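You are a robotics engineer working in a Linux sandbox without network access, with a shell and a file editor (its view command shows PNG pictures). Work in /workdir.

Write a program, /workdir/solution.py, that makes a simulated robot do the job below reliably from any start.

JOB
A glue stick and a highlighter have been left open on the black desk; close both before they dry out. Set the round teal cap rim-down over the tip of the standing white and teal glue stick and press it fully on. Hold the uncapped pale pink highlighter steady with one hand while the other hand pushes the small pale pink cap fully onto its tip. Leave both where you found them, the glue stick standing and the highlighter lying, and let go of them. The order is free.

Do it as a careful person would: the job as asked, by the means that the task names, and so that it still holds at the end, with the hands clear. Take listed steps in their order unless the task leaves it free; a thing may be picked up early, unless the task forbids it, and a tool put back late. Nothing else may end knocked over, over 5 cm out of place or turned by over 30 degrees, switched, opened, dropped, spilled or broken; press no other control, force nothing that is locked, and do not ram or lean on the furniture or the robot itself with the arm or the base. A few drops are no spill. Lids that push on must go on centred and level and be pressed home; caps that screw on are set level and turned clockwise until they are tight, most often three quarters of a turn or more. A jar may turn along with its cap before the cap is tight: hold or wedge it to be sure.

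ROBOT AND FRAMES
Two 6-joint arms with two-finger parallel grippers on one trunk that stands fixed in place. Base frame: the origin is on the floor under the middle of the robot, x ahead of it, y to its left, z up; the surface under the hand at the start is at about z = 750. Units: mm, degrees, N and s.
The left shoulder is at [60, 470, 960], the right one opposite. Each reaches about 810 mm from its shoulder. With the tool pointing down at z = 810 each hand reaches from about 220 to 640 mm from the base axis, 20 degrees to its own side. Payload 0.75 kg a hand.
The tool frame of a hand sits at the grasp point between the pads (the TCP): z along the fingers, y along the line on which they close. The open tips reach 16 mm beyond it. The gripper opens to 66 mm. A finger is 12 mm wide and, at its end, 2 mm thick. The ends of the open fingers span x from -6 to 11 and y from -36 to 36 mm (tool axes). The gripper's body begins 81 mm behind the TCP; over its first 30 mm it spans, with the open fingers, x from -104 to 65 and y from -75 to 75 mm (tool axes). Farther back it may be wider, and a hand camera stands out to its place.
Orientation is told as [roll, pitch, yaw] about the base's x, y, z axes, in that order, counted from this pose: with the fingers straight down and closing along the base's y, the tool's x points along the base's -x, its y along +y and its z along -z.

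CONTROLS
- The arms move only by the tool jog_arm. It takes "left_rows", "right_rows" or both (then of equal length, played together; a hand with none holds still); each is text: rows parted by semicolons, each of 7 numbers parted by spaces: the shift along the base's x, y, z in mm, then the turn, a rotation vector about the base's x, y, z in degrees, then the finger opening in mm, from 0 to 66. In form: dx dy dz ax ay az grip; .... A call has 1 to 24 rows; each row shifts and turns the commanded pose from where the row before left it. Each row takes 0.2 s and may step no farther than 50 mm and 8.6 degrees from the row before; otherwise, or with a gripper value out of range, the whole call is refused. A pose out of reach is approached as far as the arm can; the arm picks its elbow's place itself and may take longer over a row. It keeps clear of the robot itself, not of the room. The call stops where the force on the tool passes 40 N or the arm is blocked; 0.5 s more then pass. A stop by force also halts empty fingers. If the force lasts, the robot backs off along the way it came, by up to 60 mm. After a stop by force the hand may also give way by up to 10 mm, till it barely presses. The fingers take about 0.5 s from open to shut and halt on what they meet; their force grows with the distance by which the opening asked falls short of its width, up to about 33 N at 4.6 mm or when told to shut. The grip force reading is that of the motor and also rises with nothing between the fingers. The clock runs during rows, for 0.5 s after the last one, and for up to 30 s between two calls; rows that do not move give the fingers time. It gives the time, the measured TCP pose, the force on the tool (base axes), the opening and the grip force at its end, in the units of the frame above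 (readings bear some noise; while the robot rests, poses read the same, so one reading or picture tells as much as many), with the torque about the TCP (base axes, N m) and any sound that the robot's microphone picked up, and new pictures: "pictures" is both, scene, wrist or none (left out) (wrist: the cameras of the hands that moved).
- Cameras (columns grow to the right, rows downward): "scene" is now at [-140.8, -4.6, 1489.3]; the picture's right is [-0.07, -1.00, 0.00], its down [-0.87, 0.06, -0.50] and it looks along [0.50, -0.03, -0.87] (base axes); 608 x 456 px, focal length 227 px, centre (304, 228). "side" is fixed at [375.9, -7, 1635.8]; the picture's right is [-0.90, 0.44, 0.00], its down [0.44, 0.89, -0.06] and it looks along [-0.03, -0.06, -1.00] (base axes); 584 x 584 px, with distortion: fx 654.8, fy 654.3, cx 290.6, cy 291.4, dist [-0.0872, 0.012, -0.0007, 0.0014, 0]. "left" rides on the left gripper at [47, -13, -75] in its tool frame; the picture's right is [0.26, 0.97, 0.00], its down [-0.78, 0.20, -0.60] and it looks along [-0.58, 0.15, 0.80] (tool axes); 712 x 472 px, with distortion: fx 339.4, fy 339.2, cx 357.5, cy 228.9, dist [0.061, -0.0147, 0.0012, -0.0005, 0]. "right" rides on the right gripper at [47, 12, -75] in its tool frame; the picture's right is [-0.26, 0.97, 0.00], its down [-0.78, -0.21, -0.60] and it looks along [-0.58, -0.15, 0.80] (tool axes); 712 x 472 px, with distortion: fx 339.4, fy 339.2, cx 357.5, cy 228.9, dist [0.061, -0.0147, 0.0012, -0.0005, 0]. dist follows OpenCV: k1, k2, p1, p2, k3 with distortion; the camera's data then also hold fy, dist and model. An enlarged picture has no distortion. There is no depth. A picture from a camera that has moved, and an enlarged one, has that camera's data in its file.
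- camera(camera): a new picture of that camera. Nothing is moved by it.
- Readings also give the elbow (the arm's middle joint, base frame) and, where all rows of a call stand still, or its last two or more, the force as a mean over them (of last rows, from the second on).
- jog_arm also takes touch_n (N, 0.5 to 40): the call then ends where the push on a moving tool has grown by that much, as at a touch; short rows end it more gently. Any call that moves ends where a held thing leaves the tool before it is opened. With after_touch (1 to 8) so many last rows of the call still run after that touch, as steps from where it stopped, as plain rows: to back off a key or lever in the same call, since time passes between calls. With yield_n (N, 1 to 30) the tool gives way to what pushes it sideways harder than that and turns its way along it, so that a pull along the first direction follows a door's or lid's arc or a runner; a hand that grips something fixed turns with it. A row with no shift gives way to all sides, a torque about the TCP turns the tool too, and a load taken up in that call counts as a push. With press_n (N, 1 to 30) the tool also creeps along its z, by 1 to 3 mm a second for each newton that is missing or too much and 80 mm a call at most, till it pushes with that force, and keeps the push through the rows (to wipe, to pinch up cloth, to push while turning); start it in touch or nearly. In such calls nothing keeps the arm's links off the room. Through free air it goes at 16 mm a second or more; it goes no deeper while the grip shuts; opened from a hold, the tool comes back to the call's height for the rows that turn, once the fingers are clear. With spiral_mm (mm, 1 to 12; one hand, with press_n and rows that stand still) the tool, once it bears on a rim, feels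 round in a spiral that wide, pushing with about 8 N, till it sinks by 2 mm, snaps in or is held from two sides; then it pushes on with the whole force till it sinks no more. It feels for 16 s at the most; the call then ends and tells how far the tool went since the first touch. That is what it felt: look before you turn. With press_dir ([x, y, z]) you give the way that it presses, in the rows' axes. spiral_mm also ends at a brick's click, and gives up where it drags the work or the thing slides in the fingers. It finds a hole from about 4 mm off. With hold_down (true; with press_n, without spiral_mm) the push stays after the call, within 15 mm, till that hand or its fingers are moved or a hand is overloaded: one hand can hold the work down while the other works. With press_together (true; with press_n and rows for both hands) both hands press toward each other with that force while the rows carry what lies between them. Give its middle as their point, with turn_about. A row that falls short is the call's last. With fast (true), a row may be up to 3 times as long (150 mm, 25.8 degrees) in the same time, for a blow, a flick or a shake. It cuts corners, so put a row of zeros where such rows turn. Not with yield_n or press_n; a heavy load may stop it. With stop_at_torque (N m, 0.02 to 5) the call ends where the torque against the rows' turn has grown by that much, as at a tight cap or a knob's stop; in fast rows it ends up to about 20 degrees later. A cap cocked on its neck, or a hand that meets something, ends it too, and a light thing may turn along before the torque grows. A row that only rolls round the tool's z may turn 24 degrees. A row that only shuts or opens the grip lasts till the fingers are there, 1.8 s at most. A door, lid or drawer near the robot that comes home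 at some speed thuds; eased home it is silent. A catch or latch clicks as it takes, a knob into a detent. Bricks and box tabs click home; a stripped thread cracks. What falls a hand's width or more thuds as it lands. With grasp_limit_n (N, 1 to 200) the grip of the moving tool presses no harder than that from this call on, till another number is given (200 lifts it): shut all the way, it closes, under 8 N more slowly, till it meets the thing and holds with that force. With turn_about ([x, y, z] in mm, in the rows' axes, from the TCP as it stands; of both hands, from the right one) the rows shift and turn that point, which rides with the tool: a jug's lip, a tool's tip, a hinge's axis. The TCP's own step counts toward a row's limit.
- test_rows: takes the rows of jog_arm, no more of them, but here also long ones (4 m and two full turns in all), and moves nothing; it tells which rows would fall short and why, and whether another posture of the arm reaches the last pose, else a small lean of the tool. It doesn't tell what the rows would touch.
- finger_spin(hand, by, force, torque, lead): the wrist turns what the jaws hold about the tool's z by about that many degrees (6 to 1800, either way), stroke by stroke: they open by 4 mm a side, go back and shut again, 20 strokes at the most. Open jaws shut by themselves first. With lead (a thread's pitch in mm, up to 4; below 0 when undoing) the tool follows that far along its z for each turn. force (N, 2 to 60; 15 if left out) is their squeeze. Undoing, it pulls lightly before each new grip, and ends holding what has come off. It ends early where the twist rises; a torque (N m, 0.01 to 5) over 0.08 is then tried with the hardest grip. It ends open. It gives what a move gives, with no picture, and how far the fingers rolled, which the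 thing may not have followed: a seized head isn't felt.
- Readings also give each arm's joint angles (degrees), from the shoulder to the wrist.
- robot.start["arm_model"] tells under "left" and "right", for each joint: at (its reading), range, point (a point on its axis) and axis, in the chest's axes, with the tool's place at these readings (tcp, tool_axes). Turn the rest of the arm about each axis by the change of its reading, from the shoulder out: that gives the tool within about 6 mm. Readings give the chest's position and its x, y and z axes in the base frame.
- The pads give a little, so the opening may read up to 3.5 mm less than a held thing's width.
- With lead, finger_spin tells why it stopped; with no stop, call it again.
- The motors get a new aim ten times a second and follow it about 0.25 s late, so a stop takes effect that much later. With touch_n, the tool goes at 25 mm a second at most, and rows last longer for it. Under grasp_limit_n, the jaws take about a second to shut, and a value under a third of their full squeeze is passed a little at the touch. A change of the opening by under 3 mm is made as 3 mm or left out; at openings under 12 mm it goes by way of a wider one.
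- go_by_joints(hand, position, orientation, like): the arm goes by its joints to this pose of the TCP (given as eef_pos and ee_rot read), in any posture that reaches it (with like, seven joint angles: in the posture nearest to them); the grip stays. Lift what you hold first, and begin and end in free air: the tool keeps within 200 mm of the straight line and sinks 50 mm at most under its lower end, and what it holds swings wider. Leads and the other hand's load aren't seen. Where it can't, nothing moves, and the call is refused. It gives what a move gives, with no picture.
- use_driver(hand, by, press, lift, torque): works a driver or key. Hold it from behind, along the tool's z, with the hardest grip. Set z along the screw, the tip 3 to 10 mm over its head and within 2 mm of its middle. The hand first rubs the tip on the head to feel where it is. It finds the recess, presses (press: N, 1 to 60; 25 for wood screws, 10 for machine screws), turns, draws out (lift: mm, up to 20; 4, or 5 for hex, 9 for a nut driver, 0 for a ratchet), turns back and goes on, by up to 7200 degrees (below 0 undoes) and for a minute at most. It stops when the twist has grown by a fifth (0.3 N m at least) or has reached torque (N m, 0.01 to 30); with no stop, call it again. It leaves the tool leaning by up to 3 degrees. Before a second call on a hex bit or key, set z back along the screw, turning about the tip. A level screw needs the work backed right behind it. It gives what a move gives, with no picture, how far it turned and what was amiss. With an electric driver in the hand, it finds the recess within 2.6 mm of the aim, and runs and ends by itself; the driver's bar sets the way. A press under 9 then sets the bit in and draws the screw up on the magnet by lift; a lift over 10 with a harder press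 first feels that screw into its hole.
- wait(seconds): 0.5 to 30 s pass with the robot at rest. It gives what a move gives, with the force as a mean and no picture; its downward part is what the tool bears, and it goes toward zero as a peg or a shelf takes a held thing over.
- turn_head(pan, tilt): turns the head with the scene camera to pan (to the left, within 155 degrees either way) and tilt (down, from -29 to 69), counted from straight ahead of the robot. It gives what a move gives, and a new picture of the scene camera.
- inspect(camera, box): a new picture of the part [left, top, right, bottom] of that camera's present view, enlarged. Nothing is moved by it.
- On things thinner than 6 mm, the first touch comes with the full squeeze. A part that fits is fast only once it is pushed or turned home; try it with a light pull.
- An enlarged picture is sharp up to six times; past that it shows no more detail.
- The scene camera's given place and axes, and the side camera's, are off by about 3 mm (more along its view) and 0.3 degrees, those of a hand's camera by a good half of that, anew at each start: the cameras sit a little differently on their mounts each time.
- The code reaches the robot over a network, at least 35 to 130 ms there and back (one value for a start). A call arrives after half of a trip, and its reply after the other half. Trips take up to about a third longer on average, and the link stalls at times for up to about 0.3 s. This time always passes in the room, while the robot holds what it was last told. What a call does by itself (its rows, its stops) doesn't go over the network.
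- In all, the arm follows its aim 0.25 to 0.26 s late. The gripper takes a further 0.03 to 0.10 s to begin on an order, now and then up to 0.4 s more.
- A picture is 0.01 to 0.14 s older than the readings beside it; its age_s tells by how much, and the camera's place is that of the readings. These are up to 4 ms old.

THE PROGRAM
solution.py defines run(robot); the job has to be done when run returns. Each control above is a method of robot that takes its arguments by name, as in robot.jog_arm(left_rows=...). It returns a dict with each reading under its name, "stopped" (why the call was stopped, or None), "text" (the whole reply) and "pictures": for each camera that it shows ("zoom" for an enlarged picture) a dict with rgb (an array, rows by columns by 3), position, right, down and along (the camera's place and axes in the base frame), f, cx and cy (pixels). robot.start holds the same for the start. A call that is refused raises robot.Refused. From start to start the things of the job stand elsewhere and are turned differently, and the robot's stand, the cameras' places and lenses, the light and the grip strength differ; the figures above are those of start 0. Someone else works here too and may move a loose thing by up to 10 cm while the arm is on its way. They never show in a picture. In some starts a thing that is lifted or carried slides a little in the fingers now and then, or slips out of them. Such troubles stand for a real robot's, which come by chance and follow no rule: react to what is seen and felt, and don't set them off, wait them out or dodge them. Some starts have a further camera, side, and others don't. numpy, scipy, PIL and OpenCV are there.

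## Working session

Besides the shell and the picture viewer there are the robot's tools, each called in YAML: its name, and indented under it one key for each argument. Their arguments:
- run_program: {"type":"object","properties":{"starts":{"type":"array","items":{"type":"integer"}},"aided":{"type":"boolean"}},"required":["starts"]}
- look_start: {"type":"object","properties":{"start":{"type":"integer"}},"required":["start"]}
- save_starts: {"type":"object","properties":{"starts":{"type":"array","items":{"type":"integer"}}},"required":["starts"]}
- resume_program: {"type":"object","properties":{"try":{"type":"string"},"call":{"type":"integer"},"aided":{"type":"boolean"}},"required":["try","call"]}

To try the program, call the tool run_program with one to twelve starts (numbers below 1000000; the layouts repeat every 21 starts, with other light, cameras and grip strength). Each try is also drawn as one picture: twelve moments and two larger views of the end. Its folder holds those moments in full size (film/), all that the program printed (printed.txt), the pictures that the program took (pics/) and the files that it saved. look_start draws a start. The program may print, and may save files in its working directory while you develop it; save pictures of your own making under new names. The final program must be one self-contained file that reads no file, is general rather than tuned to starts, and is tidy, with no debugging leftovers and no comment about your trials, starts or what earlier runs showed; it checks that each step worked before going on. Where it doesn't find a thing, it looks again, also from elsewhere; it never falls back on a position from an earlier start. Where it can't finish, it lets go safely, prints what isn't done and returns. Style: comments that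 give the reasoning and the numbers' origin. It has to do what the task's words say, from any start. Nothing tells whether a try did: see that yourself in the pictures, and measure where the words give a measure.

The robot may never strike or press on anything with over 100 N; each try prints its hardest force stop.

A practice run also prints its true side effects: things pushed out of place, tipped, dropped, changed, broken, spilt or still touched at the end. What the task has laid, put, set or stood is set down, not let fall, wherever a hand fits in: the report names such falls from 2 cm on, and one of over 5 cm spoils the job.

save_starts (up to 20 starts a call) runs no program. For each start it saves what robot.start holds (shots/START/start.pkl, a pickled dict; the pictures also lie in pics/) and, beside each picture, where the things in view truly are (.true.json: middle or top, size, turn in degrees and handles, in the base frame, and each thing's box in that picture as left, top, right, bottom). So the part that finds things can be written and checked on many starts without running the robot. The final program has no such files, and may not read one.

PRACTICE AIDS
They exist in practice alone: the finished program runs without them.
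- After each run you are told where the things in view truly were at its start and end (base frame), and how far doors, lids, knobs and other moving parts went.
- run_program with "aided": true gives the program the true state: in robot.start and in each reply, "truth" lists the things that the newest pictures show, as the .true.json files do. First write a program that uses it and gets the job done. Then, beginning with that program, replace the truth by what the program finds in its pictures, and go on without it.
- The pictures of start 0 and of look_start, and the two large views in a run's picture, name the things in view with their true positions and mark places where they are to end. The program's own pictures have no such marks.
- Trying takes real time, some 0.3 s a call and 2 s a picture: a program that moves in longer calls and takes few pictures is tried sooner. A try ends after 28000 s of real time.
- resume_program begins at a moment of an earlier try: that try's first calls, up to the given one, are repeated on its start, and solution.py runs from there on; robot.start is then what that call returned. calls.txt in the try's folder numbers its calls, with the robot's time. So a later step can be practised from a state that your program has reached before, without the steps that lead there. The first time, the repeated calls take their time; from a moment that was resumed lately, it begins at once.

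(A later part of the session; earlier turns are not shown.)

```bash
cd /workdir && cat src/30_arm.py src/40_world.py
```

```text
# ---------------------------------------------------------------- one arm

JOINTS = [0, 1, 3, 4, 5, 6]      # the readings list a seventh joint that these arms lack
ELBOW, WRIST_BEND = 2, 4
# How far each joint may truly stand from its reading, in degrees; the wrist is the loosest.
OFFSET_SPREAD = np.array([2.0, 1.5, 1.5, 4.0, 3.0, 4.0])
# Degrees by which a joint's aim must lead it before friction lets it follow (measured; taken a
# little short, so that a move falls short rather than overshoots).
PLAY = np.array([0.18, 1.1, 0.22, 0.12, 0.2, 0.08])
STIFFNESS = np.array([3.3, 3.3, 3.3, 0.9, 0.9, 0.6])      # N m a degree, from pressing on the desk
# The hand behind its fingers, measured in pictures of it: rail, two camera mounts and wrist.
HAND = [box((-24, 24), (-75, 75), (-112, -74)), box((20, 68), (-28, 28), (-112, -66)),
        box((-108, -20), (-25, 25), (-142, -90)), box((-35, 35), (-35, 35), (-235, -112))]


class Trouble(Exception):
    """Something is not as planned: the hands let go safely, and the step begins anew."""


def line(A, B, mm=30.0, degrees=6.0):
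    """Poses after A along the straight way to B, at most so far apart."""
    shift, turn = between(A, B)
    n = int(max(1, np.ceil(np.linalg.norm(shift) / mm), np.ceil(np.linalg.norm(turn) / degrees)))
    return [nudge(A, shift * k / n, turn * k / n) for k in range(1, n + 1)]


def fingers(gap):
    """The corners of the two toed-in fingers in the tool's frame, measured in its pictures."""
    y = gap / 2
    one = np.vstack([box((-1, 7), (y, y + 2), (16,)), box((-6, 12), (y + 0.6, y + 6), (0,)),
                     box((-24, 30), (y + 6, y + 30), (-60,))])
    return [one, one * [1, -1, 1]]


class Arm:
    """An arm's kinematics and moves. Its joints truly stand `offset` from what the motors read."""

    def __init__(self, robot, hand):
        self.robot, self.hand = robot, hand
        model, chest = robot.start["arm_model"][hand], np.array(robot.start["chest position"])
        self.rest, self.range, self.points, self.axes = (
            np.array(model[key], float)[JOINTS] for key in ("at", "range", "point", "axis"))
        self.points += chest
        self.shoulder = self.points[1]
        self.axes /= np.linalg.norm(self.axes, axis=1)[:, None]
        self.rest_pose = pose(model["tcp"] + chest, Rotation.from_matrix(np.transpose(model["tool_axes"])).as_matrix())
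        self.offset, self.play = np.zeros(6), np.zeros(6)
        self.load, self.heard_snap = None, False
        self.read(robot.start)
        self.aim, self.opening = self.reading, 66.0
        self.sag = np.zeros(3), np.zeros(3)      # from where the tool rests to its aim, play apart
        self.lens = robot.start["pictures"][hand]
        self.mount = inv(self.reading) @ camera_pose(self.lens)

    def forward(self, q):
        """The tool's pose, and its shift and turn for each degree of each joint."""
        T, axes, points = np.eye(4), [], []
        for R, axis, point in zip(rot(self.axes * (q - self.rest)[:, None]), self.axes, self.points):
            axes.append(T[:3, :3] @ axis)
            points.append(apply(T, point))
            T = T @ pose(point - R @ point, R)
        T = T @ self.rest_pose
        return T, np.c_[np.radians(np.cross(axes, T[:3, 3] - points)), axes].T

    def solve(self, T, q):
        """The joint angles near q that come closest to a pose, and by how much they miss it."""
        weight = np.repeat([1.0, 3.0], 3)
        for _ in range(25):
            at, J = self.forward(q)
            miss, J = np.r_[between(at, T)] * weight, J * weight[:, None]
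            step = np.linalg.solve(J.T @ J + 0.01 * np.eye(6), J.T @ miss)
            if abs(step).max() < 1e-3:
                break
            q = q + step * min(1, 25 / abs(step).max())
            q[ELBOW] = max(q[ELBOW], 5)
        return q, np.linalg.norm(miss)

    def postures(self, T):
        """The joint angles that reach a pose, with the wrist bent either way."""
        way = heading(T[:3, 3] - self.shoulder) * self.axes[0, 2]
        q, miss = self.solve(T, np.array([way, 35, 85, 0, 50 if T[2, 2] < -0.5 else -50, 0]))
        flipped = q * [1, 1, 1, 1, -1, 1] + [0, 0, 0, 180, 0, 180]
        return [(p + 180) % 360 - 180 for p in (q, flipped) if miss < 0.5]

    def way(self, a, b, count):
        """Postures from a to b: the tool goes straight, the wrist's joints evenly, so that they cannot whirl."""
        for q, point in zip(np.linspace(a, b, count), np.linspace(*(self.forward(p)[0][:3, 3] for p in (a, b)), count)):
            for _ in range(4):
                T, J = self.forward(q)
                q[:3] += np.clip(np.linalg.solve(J[:3, :3], point - T[:3, 3]), -15, 15)
            yield q

    @property
    def T(self):
        """Where the tool truly is, as far as is known."""
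        return self.forward(self.q + self.offset)[0]

    def read(self, reply):
        def get(name):
            return np.array(reply[f"{self.hand}_{name}"], float)

        axes = Rotation.from_euler("xyz", get("ee_rot"), degrees=True).as_matrix() @ TOOL_DOWN
        self.reading = pose(get("eef_pos"), axes)
        self.q = self.solve(self.reading, get("joint angles")[JOINTS])[0]
        self.force, self.gap, self.reply = get("contact_force"), float(get("finger_gap")), reply

    def check(self, reply):
        """Takes in the reply to a move, which must have run to its end with the load still held."""
        self.read(reply)
        self.heard_snap |= "snap" in str(reply.get("heard"))
        if reply["stopped"]:      # a stop takes the aim back to where the tool is
            self.aim, self.play = self.reading, np.zeros(6)
        if self.load and self.gap < self.load.shape.radius:
            lost, self.load = self.load, None
            lost.place, lost.holder = None, None
            raise Trouble(f"the {lost.name} slipped out of the {self.hand} hand")
        if reply["stopped"]:
            raise Trouble(f"the {self.hand} arm was stopped: {reply['stopped']}")

    def jog(self, aims):
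        """Plays rows through these aims."""
        aims = [T for A, B in zip([self.aim] + aims, aims) for T in line(A, B, 49, 8.4)]
        for k in range(0, len(aims), 24):
            rows = []
            for aim in aims[k:k + 24]:
                rows.append(" ".join(f"{v:.3f}" for v in np.r_[between(self.aim, aim) + (self.opening,)]))
                self.aim = aim
            self.check(self.robot.jog_arm(**{f"{self.hand}_rows": ";".join(rows)}))

    def follow(self, path, push=(0, 0, 0)):
        """Goes through true poses; each joint's aim leads by its play, and so as to push (N)."""
        q, play, aims = self.q, self.play, []
        for T in path:
            step = self.solve(T, q + self.offset)[0] - self.offset - q
            q, play = q + step, np.clip(play + 6 * step, -PLAY, PLAY)
            lead = np.degrees(push @ self.forward(q)[1][:3]) / 1000 / STIFFNESS
            aims.append(nudge(self.forward(q + play + lead)[0], *self.sag))
        self.jog(aims)
        self.play = np.clip(play + q - self.q, -PLAY, PLAY)

    def go(self, T, within=3.0, mm=30.0, tries=4):
        """Moves straight through free air, and again till the tool is within so many mm."""
        for _ in range(tries):
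            self.follow(line(self.T, T, mm))
            self.sag = between(self.forward(self.q + self.play)[0], self.aim)
            shift, turn = between(self.T, T)
            # Height is the coarsest of an arm's moves, and matters least.
            if np.linalg.norm(np.r_[shift * [1, 1, 0.5], turn * 0.5]) < within:
                break

    def swing_to(self, goal):
        """Goes to these true joint angles along `way`, by the joints, some 35 degrees at a time."""
        start = self.q + self.offset
        for q in np.array(list(self.way(start, goal, 2 + int(abs(goal - start).max() / 35))))[1:] - self.offset:
            aim = nudge(self.forward(q)[0], *self.sag)
            angles = Rotation.from_matrix(aim[:3, :3] @ TOOL_DOWN).as_euler("xyz", degrees=True)
            try:
                reply = self.robot.go_by_joints(hand=self.hand, position=aim[:3, 3].tolist(),
                                                orientation=angles.tolist(), like=np.insert(q, 2, 0).tolist())
            except self.robot.Refused:      # its search is not sure to find this posture: lead it there
                self.follow([self.forward(p + self.offset)[0] for p in np.linspace(self.q, q, 10)[1:]])
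            else:
                self.aim, self.play = aim, np.clip(q - self.q, -PLAY, PLAY)
                self.check(reply)
        if abs(self.q + self.offset - goal).max() > 15:
            raise Trouble(f"the {self.hand} arm did not get where it was sent")
        self.sag = between(self.forward(self.q + self.play)[0], self.aim)

    def grip(self, opening):
        self.opening = opening
        self.jog([self.aim])


# ---------------------------------------------------------------- where hands and things truly are

DESK = 750.0
PLATE = box((-100, 150), (-600, 600), (870, 890))      # the arms' own base plate, measured in pictures
SLIP = np.array([4, 0.3, 4, 1, 3, 1])      # between the pads a thing can only slide, and turn about y


def carry(arm_to_point):
    """What a shift and turn at one point come to at another point of the same body."""
    A = np.eye(6)
    A[:3, 3:] = np.radians(np.cross(np.eye(3), arm_to_point)).T
    return A


def both(R):
    return np.kron(np.eye(2), R)


class Thing:
    """A shape with its pose in the room, or, while a hand has it, in that hand's frame.

    `hold` is where along its axis it is gripped, and `seat` where a cap's rim comes to sit on it.
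    """

    def __init__(self, name, shape, hold, seat=None):
        self.name, self.shape, self.hold, self.seat = name, shape, hold, seat
        self.opening = 2 * shape.radius + 20
        self.slot, self.place, self.holder, self.taken = None, None, None, None

    @property
    def T(self):
        return self.holder.T @ self.place if self.holder else self.place


class World:
    """A Kalman filter on the arms' offsets, the head camera's error and the things' poses."""

    def __init__(self, robot):
        self.robot = robot
        self.arms = {hand: Arm(robot, hand) for hand in ("left", "right")}
        slots = [slice(k, k + 6) for k in range(0, 42, 6)]
        self.slot = dict(zip(("left", "right", "scene"), slots))
        # Caps are held well above their rims, the highlighter just behind its shoulder.
        self.stick, self.teal_cap = Thing("glue stick", STICK, 45, STICK_SHOULDER), Thing("teal cap", TEAL_CAP, 22)
        self.pen, self.pink_cap = Thing("highlighter", PEN, -20, 0), Thing("pink cap", PINK_CAP, 24)
        self.things = [self.stick, self.pen, self.teal_cap, self.pink_cap]
        for thing, slot in zip(self.things, slots[3:]):
            thing.slot = slot
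        self.P = np.diag(np.r_[OFFSET_SPREAD, OFFSET_SPREAD, 3, 3, 3, 0.3, 0.3, 0.3, np.ones(24)] ** 2)
        self.head_error, self.head_lens = np.zeros(6), robot.start["pictures"]["scene"]
        self.seen_at = {hand: arm.q for hand, arm in self.arms.items()}
        self.caps, self.view = {self.stick: self.teal_cap, self.pen: self.pink_cap}, None

    def put(self, thing, T, spread):
        """Starts anew on a thing's pose in the room."""
        thing.place, thing.holder = T, None
        self.P[thing.slot], self.P[:, thing.slot] = 0, 0
        self.loosen(thing, spread)

    def loosen(self, thing, spread):
        self.P[thing.slot, thing.slot] += np.diag(np.square(spread, dtype=float))

    def doubt_arm(self, arm):
        slot = self.slot[arm.hand]
        self.P[slot, slot] += np.diag(OFFSET_SPREAD ** 2)

    def change_frame(self, thing, holder):
        """Hands a thing over from the room to a hand, or back (holder None)."""
        arm, T = holder or thing.holder, thing.T
        self.drift(arm)
        F = np.eye(42)
        F[thing.slot] = self.thing_rows(thing)
        if holder:
            F[thing.slot] = both(arm.T[:3, :3].T) @ (F[thing.slot] - self.camera_rows(arm.hand, T[:3, 3]))
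        self.P = F @ self.P @ F.T
        thing.place, thing.holder = inv(arm.T) @ T if holder else T, holder
        arm.load = thing if holder else None

    def drift(self, arm):
        """Posture and slack change the offsets a little with every move."""
        moved = abs(arm.q - self.seen_at[arm.hand])
        spread = OFFSET_SPREAD * min(moved.max() / 120, 0.8) + np.minimum(0.3 * moved, 0.08) + 0.02
        slot = self.slot[arm.hand]
        self.P[slot, slot] += np.diag(spread ** 2)
        self.seen_at[arm.hand] = arm.q

    def camera(self, name):
        if name == "scene":
            return nudge(camera_pose(self.head_lens), self.head_error[:3], self.head_error[3:])
        return self.arms[name].T @ self.arms[name].mount

    def camera_rows(self, name, point):
        """How the filter's errors move a point that rides with a camera."""
        rows = np.zeros((6, 42))
        if name == "scene":
            T, J = self.camera(name), np.eye(6)
        else:
            T, J = self.arms[name].forward(self.arms[name].q + self.arms[name].offset)
        rows[:, self.slot[name]] = carry(point - T[:3, 3]) @ J
        return rows

    def thing_rows(self, thing):
        """How the filter's errors move a thing."""
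        rows = self.camera_rows(thing.holder.hand, thing.T[:3, 3]) if thing.holder else np.zeros((6, 42))
        rows[:, thing.slot] = both(thing.holder.T[:3, :3]) if thing.holder else np.eye(6)
        return rows

    def update(self, H, miss, noise, gate):
        """Takes in a measurement, unless it lies more than `gate` standard deviations off."""
        S = H @ self.P @ H.T + noise
        if miss @ np.linalg.solve(S, miss) > gate ** 2:
            return False
        gain = self.P @ H.T @ np.linalg.inv(S)
        self.P -= gain @ S @ gain.T
        self.P = (self.P + self.P.T) / 2
        x = gain @ miss
        self.head_error += x[self.slot["scene"]]
        for hand, arm in self.arms.items():
            arm.offset = arm.offset + x[self.slot[hand]]
        for thing in self.things:
            if thing.place is not None:
                thing.place = nudge(thing.place, *x[thing.slot].reshape(2, 3))
        return True

    def doubt(self, name, thing):
        """How uncertain a thing's middle and its turn are as seen from a camera: mm, degrees."""
        middle = apply(thing.T, thing.shape.middle)
        H = carry(middle - thing.T[:3, 3]) @ self.thing_rows(thing) - self.camera_rows(name, middle)
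        S = H @ self.P @ H.T
        across = np.eye(3) - np.outer(thing.T[:3, 2], thing.T[:3, 2]) * thing.shape.is_round
        return np.sqrt([np.linalg.eigvalsh(M)[-1] for M in (S[:3, :3], across @ S[3:, 3:] @ across)])

    def picture(self, name, points, margin):
        """An enlarged picture of these points of the room, with a margin in mm."""
        lens = self.head_lens if name == "scene" else self.arms[name].lens
        size = np.array(lens["rgb"].shape[1::-1])
        p = apply(inv(self.camera(name)), points)
        depth = np.maximum(p[:, 2:], 30)
        u = np.clip(p[:, :2] / depth, -1.3, 1.3)
        u *= 1 + lens.get("dist", [0])[0] * (u ** 2).sum(1, keepdims=True)
        u, room = u * lens["f"] + [lens["cx"], lens["cy"]], margin / depth * lens["f"]
        low, high = np.clip((u - room).min(0), 0, size), np.clip((u + room).max(0), 0, size)
        half = size * np.clip(((high - low) / size).max(), 1 / 6, 1) / 2     # sharp up to six times
        middle = np.clip((low + high) / 2, half, size - half)
        corners = [int(v) for v in np.r_[middle - half, middle + half]]
        view = View(self.robot.inspect(camera=name, box=corners)["pictures"]["zoom"])
        if name != "scene":      # the arm may have crept since its last reading
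            arm = self.arms[name]
            arm.q = arm.solve(view.T @ inv(arm.mount), arm.q)[0]
        return view

    def solids(self, name, thing):
        """What may hide a thing from a camera: the hands, the other things, the base plate."""
        to_camera = inv(self.camera(name))
        bodies = [apply(arm.T, finger) for arm in self.arms.values() for finger in fingers(arm.gap + 1)]
        bodies += [apply(arm.T, piece) for arm in self.arms.values() if arm.hand != name for piece in HAND]
        bodies += [apply(other.T, corners) for other in self.things if other is not thing and other.place is not None
                   for _, corners in other.shape.parts]
        return [ConvexHull(apply(to_camera, corners)).equations for corners in bodies + [PLATE]]

    def measure(self, name, view, thing, least):
        """Looks for a thing in a picture about where it is expected, and takes in what is found."""
        camera = self.camera(name)
        guess = inv(camera) @ thing.T
        H = both(camera[:3, :3].T) @ (self.thing_rows(thing) - self.camera_rows(name, thing.T[:3, 3]))
        fit = locate(view, thing.shape, guess, H @ self.P @ H.T, self.solids(name, thing))
        if fit.share < least or fit.count < 25:
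            return False
        miss = np.r_[between(guess, fit.C)]
        # Beyond the fit's own scatter: 0.4 % of the distance from the shapes' sizes, and a part
        # of the miss, since the filter takes turns to be small.
        extra = np.repeat([0.1, 0.3] + 0.04 * np.linalg.norm(miss.reshape(2, 3), axis=1), 3)
        noise = fit.cov + np.diag(extra ** 2)
        noise[:3, :3] += np.outer(fit.C[:3, 3], fit.C[:3, 3]) * 0.004 ** 2
        return self.update(H, miss + fit.rest, noise, gate=6)

    def look(self, name, things, points=None, least=0.6):
        """One picture of some things (or of given points on them); returns those that were found."""
        latest = max((arm.reply for arm in self.arms.values()), key=lambda reply: reply["clock"])
        for arm in self.arms.values():
            arm.read(latest)
            self.drift(arm)
        if points is None:
            points = np.vstack([apply(thing.T, thing.shape.bounds) for thing in things])
        self.view = view = self.picture(name, points, 5 + 2.5 * max(self.doubt(name, thing)[0] for thing in things))
        found = []
        for thing in things:
            if self.measure(name, view, thing, least):
                found.append(thing)
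            elif thing.holder:      # it may have slid in the fingers, a little or a lot
                before = self.P.copy()
                for spread in (SLIP, SLIP * [1, 1, 1, 1, 5, 1]):
                    self.loosen(thing, spread)
                    if self.measure(name, view, thing, least):
                        found.append(thing)
                        break
                else:
                    self.P = before
        return found
```

```bash
cd /workdir && cat src/50_plan.py src/55_desk.py
```

```text
# ---------------------------------------------------------------- choosing grasps and ways

SAFE = 35.0      # mm of room before a hand has seen its work: 5 degrees on the joints come to that
NO_PLAN = np.inf, None


def skin(shape, T):
    """Points, some 6 mm apart, on the sides of a thing at pose T."""
    a = np.arange(16) * np.pi / 8
    ring = np.c_[np.cos(a), np.sin(a), 0 * a]
    ring *= shape.radius / (1 if shape.is_round else abs(ring).max(1, keepdims=True))
    return apply(T, np.vstack([ring + UP * z for z in np.linspace(shape.z0, shape.z1, int(shape.z1 - shape.z0) // 6)]))


def backed(T, mm):
    return nudge(T, -mm * T[:3, 2])


class Bulk:
    """The convex pieces of a hand with its fingers so far apart, and of what it holds."""

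    def __init__(self, gap, shape=None, *places):
        pieces = HAND + fingers(gap) + [apply(place, shape.bounds) for place in places]
        self.corners, self.pieces = np.vstack(pieces), pieces
        self.planes = [ConvexHull(piece).equations for piece in pieces]

    def room(self, T, others, working=True):
        """The least distance to these points, the plate and the desk, which fingers at work may touch."""
        corners = apply(T, self.corners[:8 * len(HAND)] if working else self.corners)
        least = (corners[:, 2] - np.where(corners[:, 0] < PLATE[-1, 0] + SAFE, PLATE[-1, 2], DESK)).min()
        p = apply(inv(T), others)
        return min((p @ e[:, :3].T + e[:, 3]).max(1).min(initial=least) for e in self.planes)

    def skin(self, T):
        """Points, some 20 mm apart, on the lines between each piece's corners."""
        points = np.vstack([np.linspace(piece[:, None], piece, 9).reshape(-1, 3) for piece in self.pieces])
        return apply(T, points[np.unique(points // 20, axis=0, return_index=True)[1]])


def strain(arm, q):
    """How ill a posture suits fine work. Friction swamps a stretched arm; a straight wrist whirls."""
    if (q < arm.range[:, 0] + 2 * OFFSET_SPREAD).any() or (q > arm.range[:, 1] - 2 * OFFSET_SPREAD).any():
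        return np.inf
    stretched, straight = max(0, 65 - q[ELBOW]) / 10, max(0, 25 - abs(q[WRIST_BEND])) / 8
    return stretched ** 2 + straight ** 2 + (q[3] / 70) ** 2 + (q[5] / 150) ** 2


def rate(arm, first, last, bulk, others):
    """The cost of working straight from one pose to another, and the posture to begin in."""
    room = min(bulk.room(T, others) for T in line(first, last, 20))
    best = NO_PLAN
    for q in arm.postures(last) if room > 3 else []:
        begin, miss = arm.solve(first, q)
        cost = strain(arm, q) + strain(arm, begin) / 3 + abs(q - begin).max() / 40 + (max(0, 30 - room) / 8) ** 2
        if miss < 0.5 and cost < best[0]:
            best = cost, begin
    return best


def cheapest(plans, what):
    """Of (cost, ...) tuples the one that costs least, without its cost."""
    best = min(plans, key=lambda plan: plan[0], default=NO_PLAN)
    if best[0] == np.inf:
        raise Trouble(f"there is no safe way to {what}")
    return best[1:]


def best_few(plans, count):
    return sorted((plan for plan in plans if plan[0] < np.inf), key=lambda plan: plan[0])[:count]


def spins(shape):
    """The turns about its axis after which a thing looks the same."""
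    return [pose(axes=rot(UP * k)) for k in range(0, 360, 15 if shape.is_round else 90)]


def resting(shape, tilt, toward, spot=(0, 0, 0)):
    """A thing on the desk with its middle over a spot, its axis tilted from upright toward a heading."""
    R = rot(UP * toward) @ rot([0, tilt, 0])
    return pose(spot - R @ shape.middle * [1, 1, 0] + UP * (DESK - (shape.bounds @ R[2]).min()), R)


def grasp(thing, T, spin, lean):
    """The tool's pose in the frame of a thing at T, `lean` degrees off its axis, clear of the desk.

    With a lean over 0 the camera is on the side of the rim or the tail, where it sees the cap go on.
    """
    R = leaning(0, lean)
    G = spin @ pose(UP * thing.hold - R @ [3, 0, 5], R)      # the pads' middle, 11 mm from the tips
    steep = -(T @ G)[2, 2]
    short = DESK + 2 - apply(T @ G, np.vstack(fingers(thing.opening)))[:, 2].min()
    return backed(G, max(short, 0) / steep) if steep > 0.55 and short < 8 * steep else None


def best_pick(arm, thing, T, lean, others):
    """The best grasp with this lean on a thing at T: cost, grasp, first posture, how far back that is."""
    bulk, best = Bulk(thing.opening), (np.inf, None, None, None)
    for G in (grasp(thing, T, spin, lean) for spin in spins(thing.shape)):
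        if G is not None:
            far = next((mm for mm in (100, 130, 160) if bulk.room(backed(T @ G, mm), others) > SAFE), 190)
            cost, q = rate(arm, backed(T @ G, far), T @ G, bulk, others)
            if cost < best[0]:
                best = cost, G, q, far
    return best


def over(base, seat, place, height, back=0.0):
    """The tool's pose that has a cap's rim so high over its seat, and so far back from it."""
    T = base @ nudge(seat, UP * height) @ inv(place)
    return nudge(T, -back * unit(T[:3, 2] * [1, 1, 0]))


def best_mate(arm, cap, place, base, T, others, seats=None):
    """Of the ways to bring a cap onto a base at pose T the best: cost, first posture, seat."""
    bulk, tip = Bulk(cap.opening, cap.shape, place), base.shape.z1 - base.seat
    seats = [nudge(spin, UP * base.seat) for spin in seats or spins(cap.shape)]
    return min(((*rate(arm, over(T, seat, place, tip + 25, 75), over(T, seat, place, 0), bulk, others), seat)
                for seat in seats), key=lambda option: option[0])


def best_set_down(arm, thing, place, targets, others):
    """Of these (cost, pose) targets the best to set a thing down at: cost, first posture, pose."""
    bulk, best = Bulk(thing.opening, thing.shape, place), (np.inf, None, None)
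    for extra, T in best_few(targets, len(targets)):
        goal = T @ inv(place)
        if extra < best[0] and abs(goal[2, 1]) < 0.3:      # askew, one finger would meet the desk first
            cost, q = rate(arm, nudge(goal, 40 * UP), goal, bulk, others)
            if cost + extra < best[0]:
                best = cost + extra, q, T
    return best


# ---------------------------------------------------------------- finding the things on the desk

AREA = box((190, 700), (-330, 260), (DESK,))      # the part of the desk that either hand can reach


def grid(mm):
    low, high = AREA.min(0), AREA.max(0)
    return box(np.arange(low[0], high[0], mm), np.arange(low[1], high[1], mm), (0,))


class Desk(World):
    """Searches the desk, and remembers where each thing was found."""

    def __init__(self, robot):
        super().__init__(robot)
        self.home, self.overview = {}, None

    def find(self, camera, view, thing, poses, spots):
        """Searches a wide picture for a thing, and checks what looks like it in an enlarged one."""
        for T in search(view, thing.shape, poses, spots, self.solids(camera, thing)):
            self.put(thing, T, [4, 4, 0.3, 0.1, 0.1, 10])
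            if self.look(camera, [thing], least=0.7):
                return True
        thing.place = None
        return False

    def seek(self, camera, view, thing, spots):
        """Finds a thing the way it should stand or lie, or else fallen over."""
        headings = np.arange(0, 360, 5 if thing is self.pen else 15)
        if thing.shape is CLOSED_PEN:      # its ends look alike: it points much as it did
            headings = heading(self.home[thing][:3, 2]) + np.arange(-90, 90, 5)
        flat = [resting(thing.shape, 90, k) for k in headings]
        upright = [resting(thing.shape, 0, k) for k in ([0] if thing.shape.is_round else range(0, 90, 15))]
        if not self.find(camera, view, thing, flat if thing is self.pen else upright, spots):
            return thing is not self.pen and self.find(camera, view, thing, flat, spots)
        if not thing.taken:
            self.home[thing] = thing.T
        return True

    def survey(self, things):
        """Finds these things anew: with the head's camera, and what that misses with the hands'."""
        for thing in things:
            thing.place = None
        self.head_lens = self.robot.turn_head(pan=0, tilt=52)["pictures"]["scene"]
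        self.overview = view = self.picture("scene", AREA, 0)
        for camera in ("scene", "left", "right"):
            if camera != "scene" and any(thing.place is None for thing in things):
                for thing in things:      # those that are found show how this hand truly stands
                    if thing.place is not None:
                        self.look(camera, [thing])
                view = self.picture(camera, AREA, 0)
            for thing in things:
                if thing.place is None:
                    self.seek(camera, view, thing, grid(3))
        for cap in self.caps.values():
            if cap in things and cap.place is not None and (cap.taken or cap.T[2, 2] < 0.5):
                self.tell_ends(cap)

    def tell_ends(self, cap):
        """A fallen cap's outline is the same either way round, but its open end shows a hole."""
        facing = {name: unit(self.camera(name)[:3, 3] - cap.T[:3, 3]) @ cap.T[:3, 2] for name in self.slot}
        for camera in sorted(facing, key=lambda name: -abs(facing[name])):
            if abs(facing[camera]) > 0.25 and all(self.look(camera, [cap]) for _ in range(2)):
                shape, C = cap.shape, inv(self.camera(camera)) @ cap.T
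                z = shape.z1 if facing[camera] > 0 else shape.z0
                if not hidden(apply(C, [UP * z]), self.solids(camera, cap)).any():
                    if (unevenness(self.view, shape, C, z) > 0.15) == (z == shape.z1):
                        cap.place = cap.T @ pose(2 * shape.middle, rot([180, 0, 0]))
                    return

    def watch(self):
        """Checks that nothing was moved. A hand's camera could not tell that from its own error."""
        for thing in self.things:
            if thing.place is not None and not thing.holder and not self.look("scene", [thing]):
                was, P, spots = thing.T, self.P.copy(), grid(3)
                near = np.linalg.norm((spots - apply(was, thing.shape.middle))[:, :2], axis=1) < 120
                found = self.seek("scene", self.picture("scene", AREA, 0), thing, spots[near])
                if found and np.linalg.norm(apply(thing.T - was, thing.shape.middle)) > 10:
                    raise Trouble(f"the {thing.name} has been moved")
                thing.place, self.P = was, P      # an arm hides it

    def bare_spots(self):
        """Places with the desk in sight for 60 mm all round, and what each costs.

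        In shadow the floor looks like the desk, so they keep near the line of the things' own places.
        """
        spots, view = grid(35), self.overview
        homes = np.array([apply(T, thing.shape.middle) * [1, 1, 0] for thing, T in self.home.items()])
        across = np.cross(UP, np.linalg.svd(homes - homes.mean(0))[2][0])
        aside = abs((spots - homes.mean(0)) @ across)
        near = (aside < 75) & (np.linalg.norm(spots[:, None] - homes, axis=2).min(1) < 140)
        to_camera = inv(view.T)
        around = apply(to_camera, spots[:, None] + box(*[range(-60, 61, 8)] * 2, (DESK,)))
        dark = sample(view.light < 1.5 * view.dark, view.pixels(around)).mean(1) > 0.8
        plate = hidden(apply(to_camera, spots + DESK * UP), [ConvexHull(apply(to_camera, PLATE)).equations])
        good = near & dark & ~plate
        return list(zip((aside[good] / 50) ** 2, spots[good]))
```

```bash
cd /workdir && cat src/60_moves.py src/70_job.py
```

```text
# ---------------------------------------------------------------- taking and setting down

class Hands(Desk):
    """The moves that the job is made of."""

    def others(self, *leave_out, arm=None):
        """Points on what a hand must keep clear of: the things, and the hand that is not `arm`."""
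        points = [skin(thing.shape, thing.T) for thing in self.things
                  if thing.place is not None and thing not in leave_out]
        points += [Bulk(other.gap).skin(other.T) for other in self.arms.values() if arm not in (None, other)]
        return np.vstack(points + [np.zeros((0, 3))])

    def travel(self, arm, q):
        """Goes to a posture by the joints, no higher than it takes to clear everything."""
        bulk, others = Bulk(arm.gap), self.others(arm.load, arm=arm)
        if arm.load:      # should it slide, it swings between the pads
            bulk = Bulk(arm.gap, arm.load.shape, *(pose(axes=rot([0, k, 0])) @ arm.load.place for k in (-20, 0, 20)))
        here, lifts = arm.q + arm.offset, range(0, 260, 20)
        starts, ends = ([arm.solve(nudge(arm.forward(p)[0], mm * UP), p)[0] for mm in lifts] for p in (here, q))
        for i, j in sorted(itertools.product(range(len(lifts)), repeat=2), key=lambda k: k[0] ** 2 + k[1] ** 2):
            way = arm.way(starts[i], ends[j], 20)
            if all(bulk.room(arm.forward(p)[0], others, working=False) > SAFE for p in way):
                break
        if i:
            arm.go(arm.forward(starts[i])[0], 15, 15, tries=2)
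        arm.swing_to(ends[j])

    def approach(self, arm, q):
        """Travels to where a piece of work begins, and sees that nothing was moved meanwhile."""
        self.travel(arm, q)
        self.watch()

    def bring(self, arm, plan, what):
        """Carries the load to the posture that `plan` gives, and returns the rest of that plan.

        If the load has turned in the fingers on the way, it plans again.
        """
        for _ in range(4):
            q, *rest = cheapest(plan(), what)
            axis = arm.load.place[:3, 2]
            self.approach(arm, q)
            self.loosen(arm.load, SLIP / 5)
            self.look(arm.hand, [arm.load])
            if angle(axis, arm.load.place[:3, 2]) < 6:
                break
        return rest

    def park(self, arm):
        """Takes an empty hand up and aside, out of the head camera's view of the desk."""
        side = np.sign(arm.shoulder[1])
        T = pose([300, 330 * side, 1000], leaning(-30 * side, 10))
        if np.linalg.norm(np.r_[between(arm.T, T)]) > 50:
            self.travel(arm, min(arm.postures(T), key=lambda q: strain(arm, q)))

    def stand_by(self, arm):
        """Holds a cap low over bare desk, far from the highlighter. If it slips, it is not lost."""
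        cap, work = arm.load, self.home[self.pen][:3, 3] * [1, 1, 0]
        targets = [(extra + max(0, 350 - np.linalg.norm(spot - work)) / 8,
                    resting(cap.shape, tilt, heading(spot - arm.shoulder), spot) @ spin)
                   for extra, spot in self.bare_spots() for tilt in (0, 60, 90) for spin in spins(cap.shape)]
        q, _ = cheapest([best_set_down(arm, cap, cap.place, targets, self.others(cap))], "stand by")
        self.travel(arm, q)
        arm.go(arm.forward(q)[0], 15, 15, tries=1)

    def sight(self, arm, thing, anew=False):
        """Finds a thing with a hand's camera. After a long way the arm may be farther off than thought."""
        for _ in range(2):
            if thing in self.look(arm.hand, [arm.load, thing] if arm.load else [thing]):
                return
            if anew:
                self.doubt_arm(arm)
        raise Trouble(f"the {thing.name} is not where it was")

    def pick(self, arm, thing, G, q, far):
        """Comes in along the fingers' line, looking at every half of the way, and takes hold."""
        arm.grip(thing.opening)
        self.approach(arm, q)
        for back in np.geomspace(far, 28, 3 + (far > 130)):
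            arm.go(backed(thing.T @ G, back), 5 if back == far else 1.5)
            self.sight(arm, thing, back == far)
        for _ in range(2):
            arm.go(thing.T @ G, 1.2, 6, tries=3)
            self.look(arm.hand, [thing])
            if np.linalg.norm(between(arm.T, thing.T @ G)[0]) < 2.5:
                break
        arm.grip(0)
        if not -4.5 < arm.gap - 2 * thing.shape.radius < 1:      # the pads give by up to 3.5 mm
            raise Trouble(f"the {arm.hand} hand missed the {thing.name}")
        thing.taken = thing.T, arm.T, arm.offset
        self.change_frame(thing, arm)
        self.loosen(thing, [0.5, 2, 0.7, 2, 1, 2])      # closing fingers centre and square it
        self.look(arm.hand, [thing])

    def lower(self, arm, T):
        """Brings the load to pose T on the desk, whose height shows when the hand stops following."""
        goal = T @ inv(arm.load.place)
        arm.go(nudge(goal, 20 * UP), 2, 15)
        for height in range(15, -30, -5):
            before = arm.T[2, 3]
            arm.follow([nudge(goal, height * UP)])
            # Friction alone holds a hand up to 7 mm over its aim.
            if arm.T[2, 3] > max(goal[2, 3] + height + 8, before - 2):
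                break
        arm.follow([nudge(goal, (arm.T[2, 3] - goal[2, 3] - 3) * UP)])

    def let_go(self, arm):
        """Opens the fingers and draws them back the way they point."""
        thing = arm.load
        self.change_frame(thing, None)
        arm.grip(thing.opening)
        arm.go(backed(arm.T, 50), mm=10, tries=1)

    def set_down(self, arm, targets, offset=None):
        """Sets the load down at the best of `targets()`. `offset` is the arm's, if it was there before."""
        thing = arm.load
        T, = self.bring(arm, lambda: [best_set_down(arm, thing, thing.place, targets(), self.others(thing))],
                        f"set the {thing.name} down")
        if offset is not None:
            arm.offset = offset
        self.lower(arm, T)
        self.let_go(arm)

    def put_back(self, arm):
        """Sets the load down where it was taken from, or just beside that if there is no room.

        If it has swung too far for that, the hand goes back to its own old pose: the desk then rights it.
        """
        thing, shifts = arm.load, box(*[(-20, -10, 0, 10, 20)] * 2, (0,))
        T, hand, offset = thing.taken
        self.set_down(arm, lambda: [(np.linalg.norm(shift) / 3 + extra, nudge(goal, shift)) for shift in shifts
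                                    for extra, goal in ((0, T), (15, hand @ thing.place))], offset)

    def best_move(self, thing, targets):
        """The best way to move a thing to one of these (cost, pose) targets: cost, and what `move` takes."""
        targets = [(extra, T @ spin) for extra, T in targets if extra < np.inf for spin in spins(thing.shape)]
        others, best = self.others(thing), (np.inf,)
        for arm, lean in itertools.product(self.arms.values(), np.outer([1, -1], range(30, 151, 15)).flat):
            cost, *way = best_pick(arm, thing, thing.T, lean, others)
            if cost < best[0]:
                cost += best_set_down(arm, thing, inv(way[0]), targets, others)[0]
                best = min(best, (cost, arm, thing, way, targets), key=lambda plan: plan[0])
        return best

    def move(self, arm, thing, way, targets):
        self.pick(arm, thing, *way)
        self.set_down(arm, lambda: targets)


# ---------------------------------------------------------------- the job

# Degrees between the fingers and a thing's axis. Under 25 the arms fall short of a standing cap.
PEN_LEANS = (90, 82, 98)
CAP_LEANS = (25, 33, 41, 50, 60, 75) + PEN_LEANS
TRIES = 8


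class Job(Hands):
    def __init__(self, robot):
        super().__init__(robot)
        self.closed = set()

    def need(self, *things):
        for thing in things:
            if thing.place is None:
                raise Trouble(f"the {thing.name} is nowhere to be seen")

    def cap_on(self, arm, base, seats=None):
        """Brings the cap in this hand over its base, feels it on and presses it home."""
        cap, tip = arm.load, base.shape.z1 - base.seat
        others = self.others(cap, base, arm=arm)
        seat, = self.bring(arm, lambda: [best_mate(arm, cap, cap.place, base, base.T, others, seats)],
                           f"bring the {cap.name} to the {base.name}")

        def aim(height, back=0.0, aside=(0, 0, 0)):
            return over(base.T, nudge(seat, aside), cap.place, height, back)

        def rim(cameras=(arm.hand,)):
            """Where the cap's rim is from its seat. A touch may have moved the base a little."""
            near = np.vstack([apply(cap.T, cap.shape.bounds), apply(base.T @ seat, box((-9, 9), (-9, 9), (-25, tip)))])
            self.loosen(base, [0.2, 0.2, 0.1, 0.15, 0.15, 0.1])
            for camera in cameras:
                self.look(camera, [cap, base], near)
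            return apply(inv(base.T), cap.T[:3, 3]) - seat[:3, 3]

        cameras = (arm.hand, base.holder.hand) if base.holder else (arm.hand,)
        for height, back in ((25, 75), (18, 25)):
            self.loosen(cap, SLIP / 5)
            arm.go(aim(tip + height, back), 3, 15)
            self.sight(arm, base, back > 50)
        height, arm.heard_snap = tip + 5, False
        for peck in range(25):
            # The fit is some 0.7 mm wide. If the cap keeps catching, the pictures are off by more
            # than that: try round about, in a widening spiral.
            aside = rot(UP * 137 * peck) @ [0.35 * np.sqrt(max(0, peck - 5)), 0, 0]
            for _ in range(4):
                arm.go(aim(height + 4, aside=aside), 0.7, 8, tries=2)
                at = rim(cameras)
                if np.linalg.norm((at - aside)[:2]) < 1:
                    break
            sag, heights = arm.sag, [np.inf, np.inf, np.inf, at[2]]
            while heights[-1] > 3 and heights[-4] - heights[-1] > 2 and not arm.heard_snap:
                arm.go(aim(max(heights[-1] - 4, 0), aside=aside), tries=1)
                heights.append(rim()[2])
            height = heights[-1]
            if height <= 3 or arm.heard_snap:
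                break
            arm.sag = sag
            arm.follow([nudge(arm.T, 5 * base.T[:3, 2])])
        else:
            raise Trouble(f"the {cap.name} does not go onto the {base.name}")
        for newtons in (5, 9, 13, 17, 21, 25, 29):
            if arm.heard_snap:
                break
            arm.follow([aim(0)] * 2, -newtons * base.T[:3, 2])
            height = rim()[2]
        if not arm.heard_snap:
            raise Trouble(f"the {cap.name} does not snap home")
        arm.follow([aim(0)])
        self.closed.add(base)
        base.shape = CLOSED_STICK if base is self.stick else CLOSED_PEN
        self.let_go(arm)
        cap.place = None

    def ease(self, cap, arms, cost):
        """Moves a cap to where one of these arms takes it well, if taking it costs too much where it is."""
        if cost < 9:
            return False
        targets, others = [], self.others(cap)
        for arm, (extra, spot) in itertools.product(arms, self.bare_spots()):
            for tilt, turn in [(0, 0)] + [(90, turn) for turn in range(-90, 91, 45)]:
                T = resting(cap.shape, tilt, heading(spot - arm.shoulder) + turn, spot)
                pick = min(best_pick(arm, cap, T, lean, others)[0] for lean in (PEN_LEANS if tilt else [33]))
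                targets.append((extra + pick + 4 * bool(tilt), T))      # a cap taken lying goes on less easily
        if cap.T[2, 2] < -0.5:      # no wrist turns a cap over in one go: lay it down, past its tipping point
            targets = [(extra, resting(cap.shape, 120, k, spot))
                       for extra, spot in self.bare_spots() for k in range(0, 360, 45)]
        better, *move = self.best_move(cap, targets)
        if better + 2 < cost:
            self.move(*move)
        return better + 2 < cost

    def take(self, cap, arms, onward):
        """Picks a cap up with the grasp that is best with its cost `onward`, or first makes that easier."""
        picks = [(*best_pick(arm, cap, cap.T, lean, self.others(cap)), arm) for arm in arms for lean in CAP_LEANS]
        plans = [(cost + onward(arm, inv(G)), cost, arm, G, *way) for cost, G, *way, arm in best_few(picks, 12)]
        if self.ease(cap, arms, min([plan[1] for plan in best_few(plans, 1)] + [np.inf])):
            return False
        _, arm, *way = cheapest(plans, f"take the {cap.name}")
        self.pick(arm, cap, *way)
        return True

    def close_glue(self):
        cap, stick = self.teal_cap, self.stick
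        self.need(cap, stick)
        others = self.others(cap, stick)
        if self.take(cap, self.arms.values(), lambda arm, place: best_mate(arm, cap, place, stick, stick.T, others)[0]):
            self.cap_on(cap.holder, stick)

    def stand_plans(self, holder, capper, pen_place, cap_place):
        """Ways to hold the highlighter upright on the desk, with the cap coming at it from the side."""
        pen, cap = self.pen, self.pink_cap
        others, bulk = self.others(pen, cap, arm=holder), Bulk(12, pen.shape, pen_place)
        facing = heading(inv(pen_place)[:3, 2])      # the fingers' direction in the highlighter's frame
        stands = []
        for (extra, spot), turn in itertools.product(self.bare_spots(), (0, -20, 20)):
            T = resting(pen.shape, 0, heading(spot - holder.shoulder) + turn - facing, spot)
            goal = T @ inv(pen_place)
            cost, q = rate(holder, nudge(goal, 40 * UP), goal, bulk, others)
            # At the stand the hand is not guided by sight, so it wants the full room.
            stands.append((cost + extra + (max(0, SAFE + 15 - bulk.room(goal, others)) / 10) ** 2, q, T))
        across = [spin for spin in spins(cap.shape)
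                  if abs(np.cos(np.radians(heading((spin @ inv(cap_place))[:3, 2]) - facing))) < 0.7]
        others, hand = self.others(pen, cap), Bulk(12).skin(inv(pen_place))
        return [(cost + best_mate(capper, cap, cap_place, pen, T, np.vstack([others, apply(T, hand)]), across)[0],
                 q, T, across) for cost, q, T in best_few(stands, 25)]

    def close_highlighter(self):
        cap, pen = self.pink_cap, self.pen
        self.need(cap, pen)
        # The highlighter, taken from above, is the harder to reach: that settles which hand does what.
        holder, *pen_way = cheapest([(cost, arm, *way) for arm in self.arms.values() for lean in PEN_LEANS
                                     for cost, *way in [best_pick(arm, pen, pen.T, lean, self.others(pen, cap))]],
                                    "take the highlighter")
        capper, = set(self.arms.values()) - {holder}
        if not self.take(cap, [capper], lambda arm, place: min(
                (plan[0] for plan in self.stand_plans(holder, arm, inv(pen_way[0]), place)), default=np.inf)):
            return
        self.stand_by(capper)
        self.pick(holder, pen, *pen_way)
        T, across = self.bring(holder, lambda: self.stand_plans(holder, capper, pen.place, cap.place),
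                               "stand the highlighter up")
        self.look("scene", [pen])
        self.lower(holder, T)
        self.cap_on(capper, pen, across)
        self.park(capper)
        self.put_back(holder)

    def astray(self, thing):
        """Whether a thing has fallen over or away from where it was found."""
        if thing.place is None or thing not in self.home:
            return False
        home = self.home[thing]
        return np.linalg.norm(thing.T[:3, 3] - home[:3, 3]) > 35 or angle(thing.T[:3, 2], home[:3, 2]) > 20

    def bring_home(self, thing):
        self.move(*cheapest([self.best_move(thing, [(0, self.home[thing])])], f"bring the {thing.name} back"))

    def recover(self):
        """Lets go safely: the hands put back what they hold, the highlighter first, and stand aside."""
        for _ in range(3):
            try:
                for arm in self.arms.values():
                    if not arm.load and arm.opening == 0:
                        arm.grip(45)
                    if not arm.load:
                        self.park(arm)
                    elif self.pen.holder not in (None, arm):
                        self.stand_by(arm)
                for arm in sorted(self.arms.values(), key=lambda arm: arm.load is not self.pen):
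                    if arm.load:
                        self.put_back(arm)
                        self.park(arm)
                return
            except Trouble as trouble:
                print(f"While letting go: {trouble}.")

    def faults(self):
        """What is still to do, each with the step that does it."""
        stick, pen = self.stick, self.pen
        checks = [(self.astray(stick), "the glue stick does not stand in its place", lambda: self.bring_home(stick)),
                  (stick not in self.closed, "the glue stick is not closed", self.close_glue),
                  (pen not in self.closed, "the highlighter is not closed", self.close_highlighter),
                  (self.astray(pen), "the highlighter does not lie in its place", lambda: self.bring_home(pen))]
        return {fault: step for holds, fault, step in checks if holds}

    def work(self):
        """Looks at the desk, does the first step that is open, and looks again."""
        tried = []
        for _ in range(4 * TRIES):
            try:
                for arm in self.arms.values():
                    self.park(arm)
                self.survey([thing for thing in self.things
                             if not thing.holder and thing not in map(self.caps.get, self.closed)])
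                fault = next((fault for fault in self.faults() if tried.count(fault) < TRIES), None)
                if fault is None:
                    break
                tried.append(fault)
                self.faults()[fault]()
            except Trouble as trouble:
                print(f"Beginning anew: {trouble}.")
                self.recover()
        for fault in self.faults():
            print(f"Not done: {fault}.")


def run(robot):
    Job(robot).work()
```

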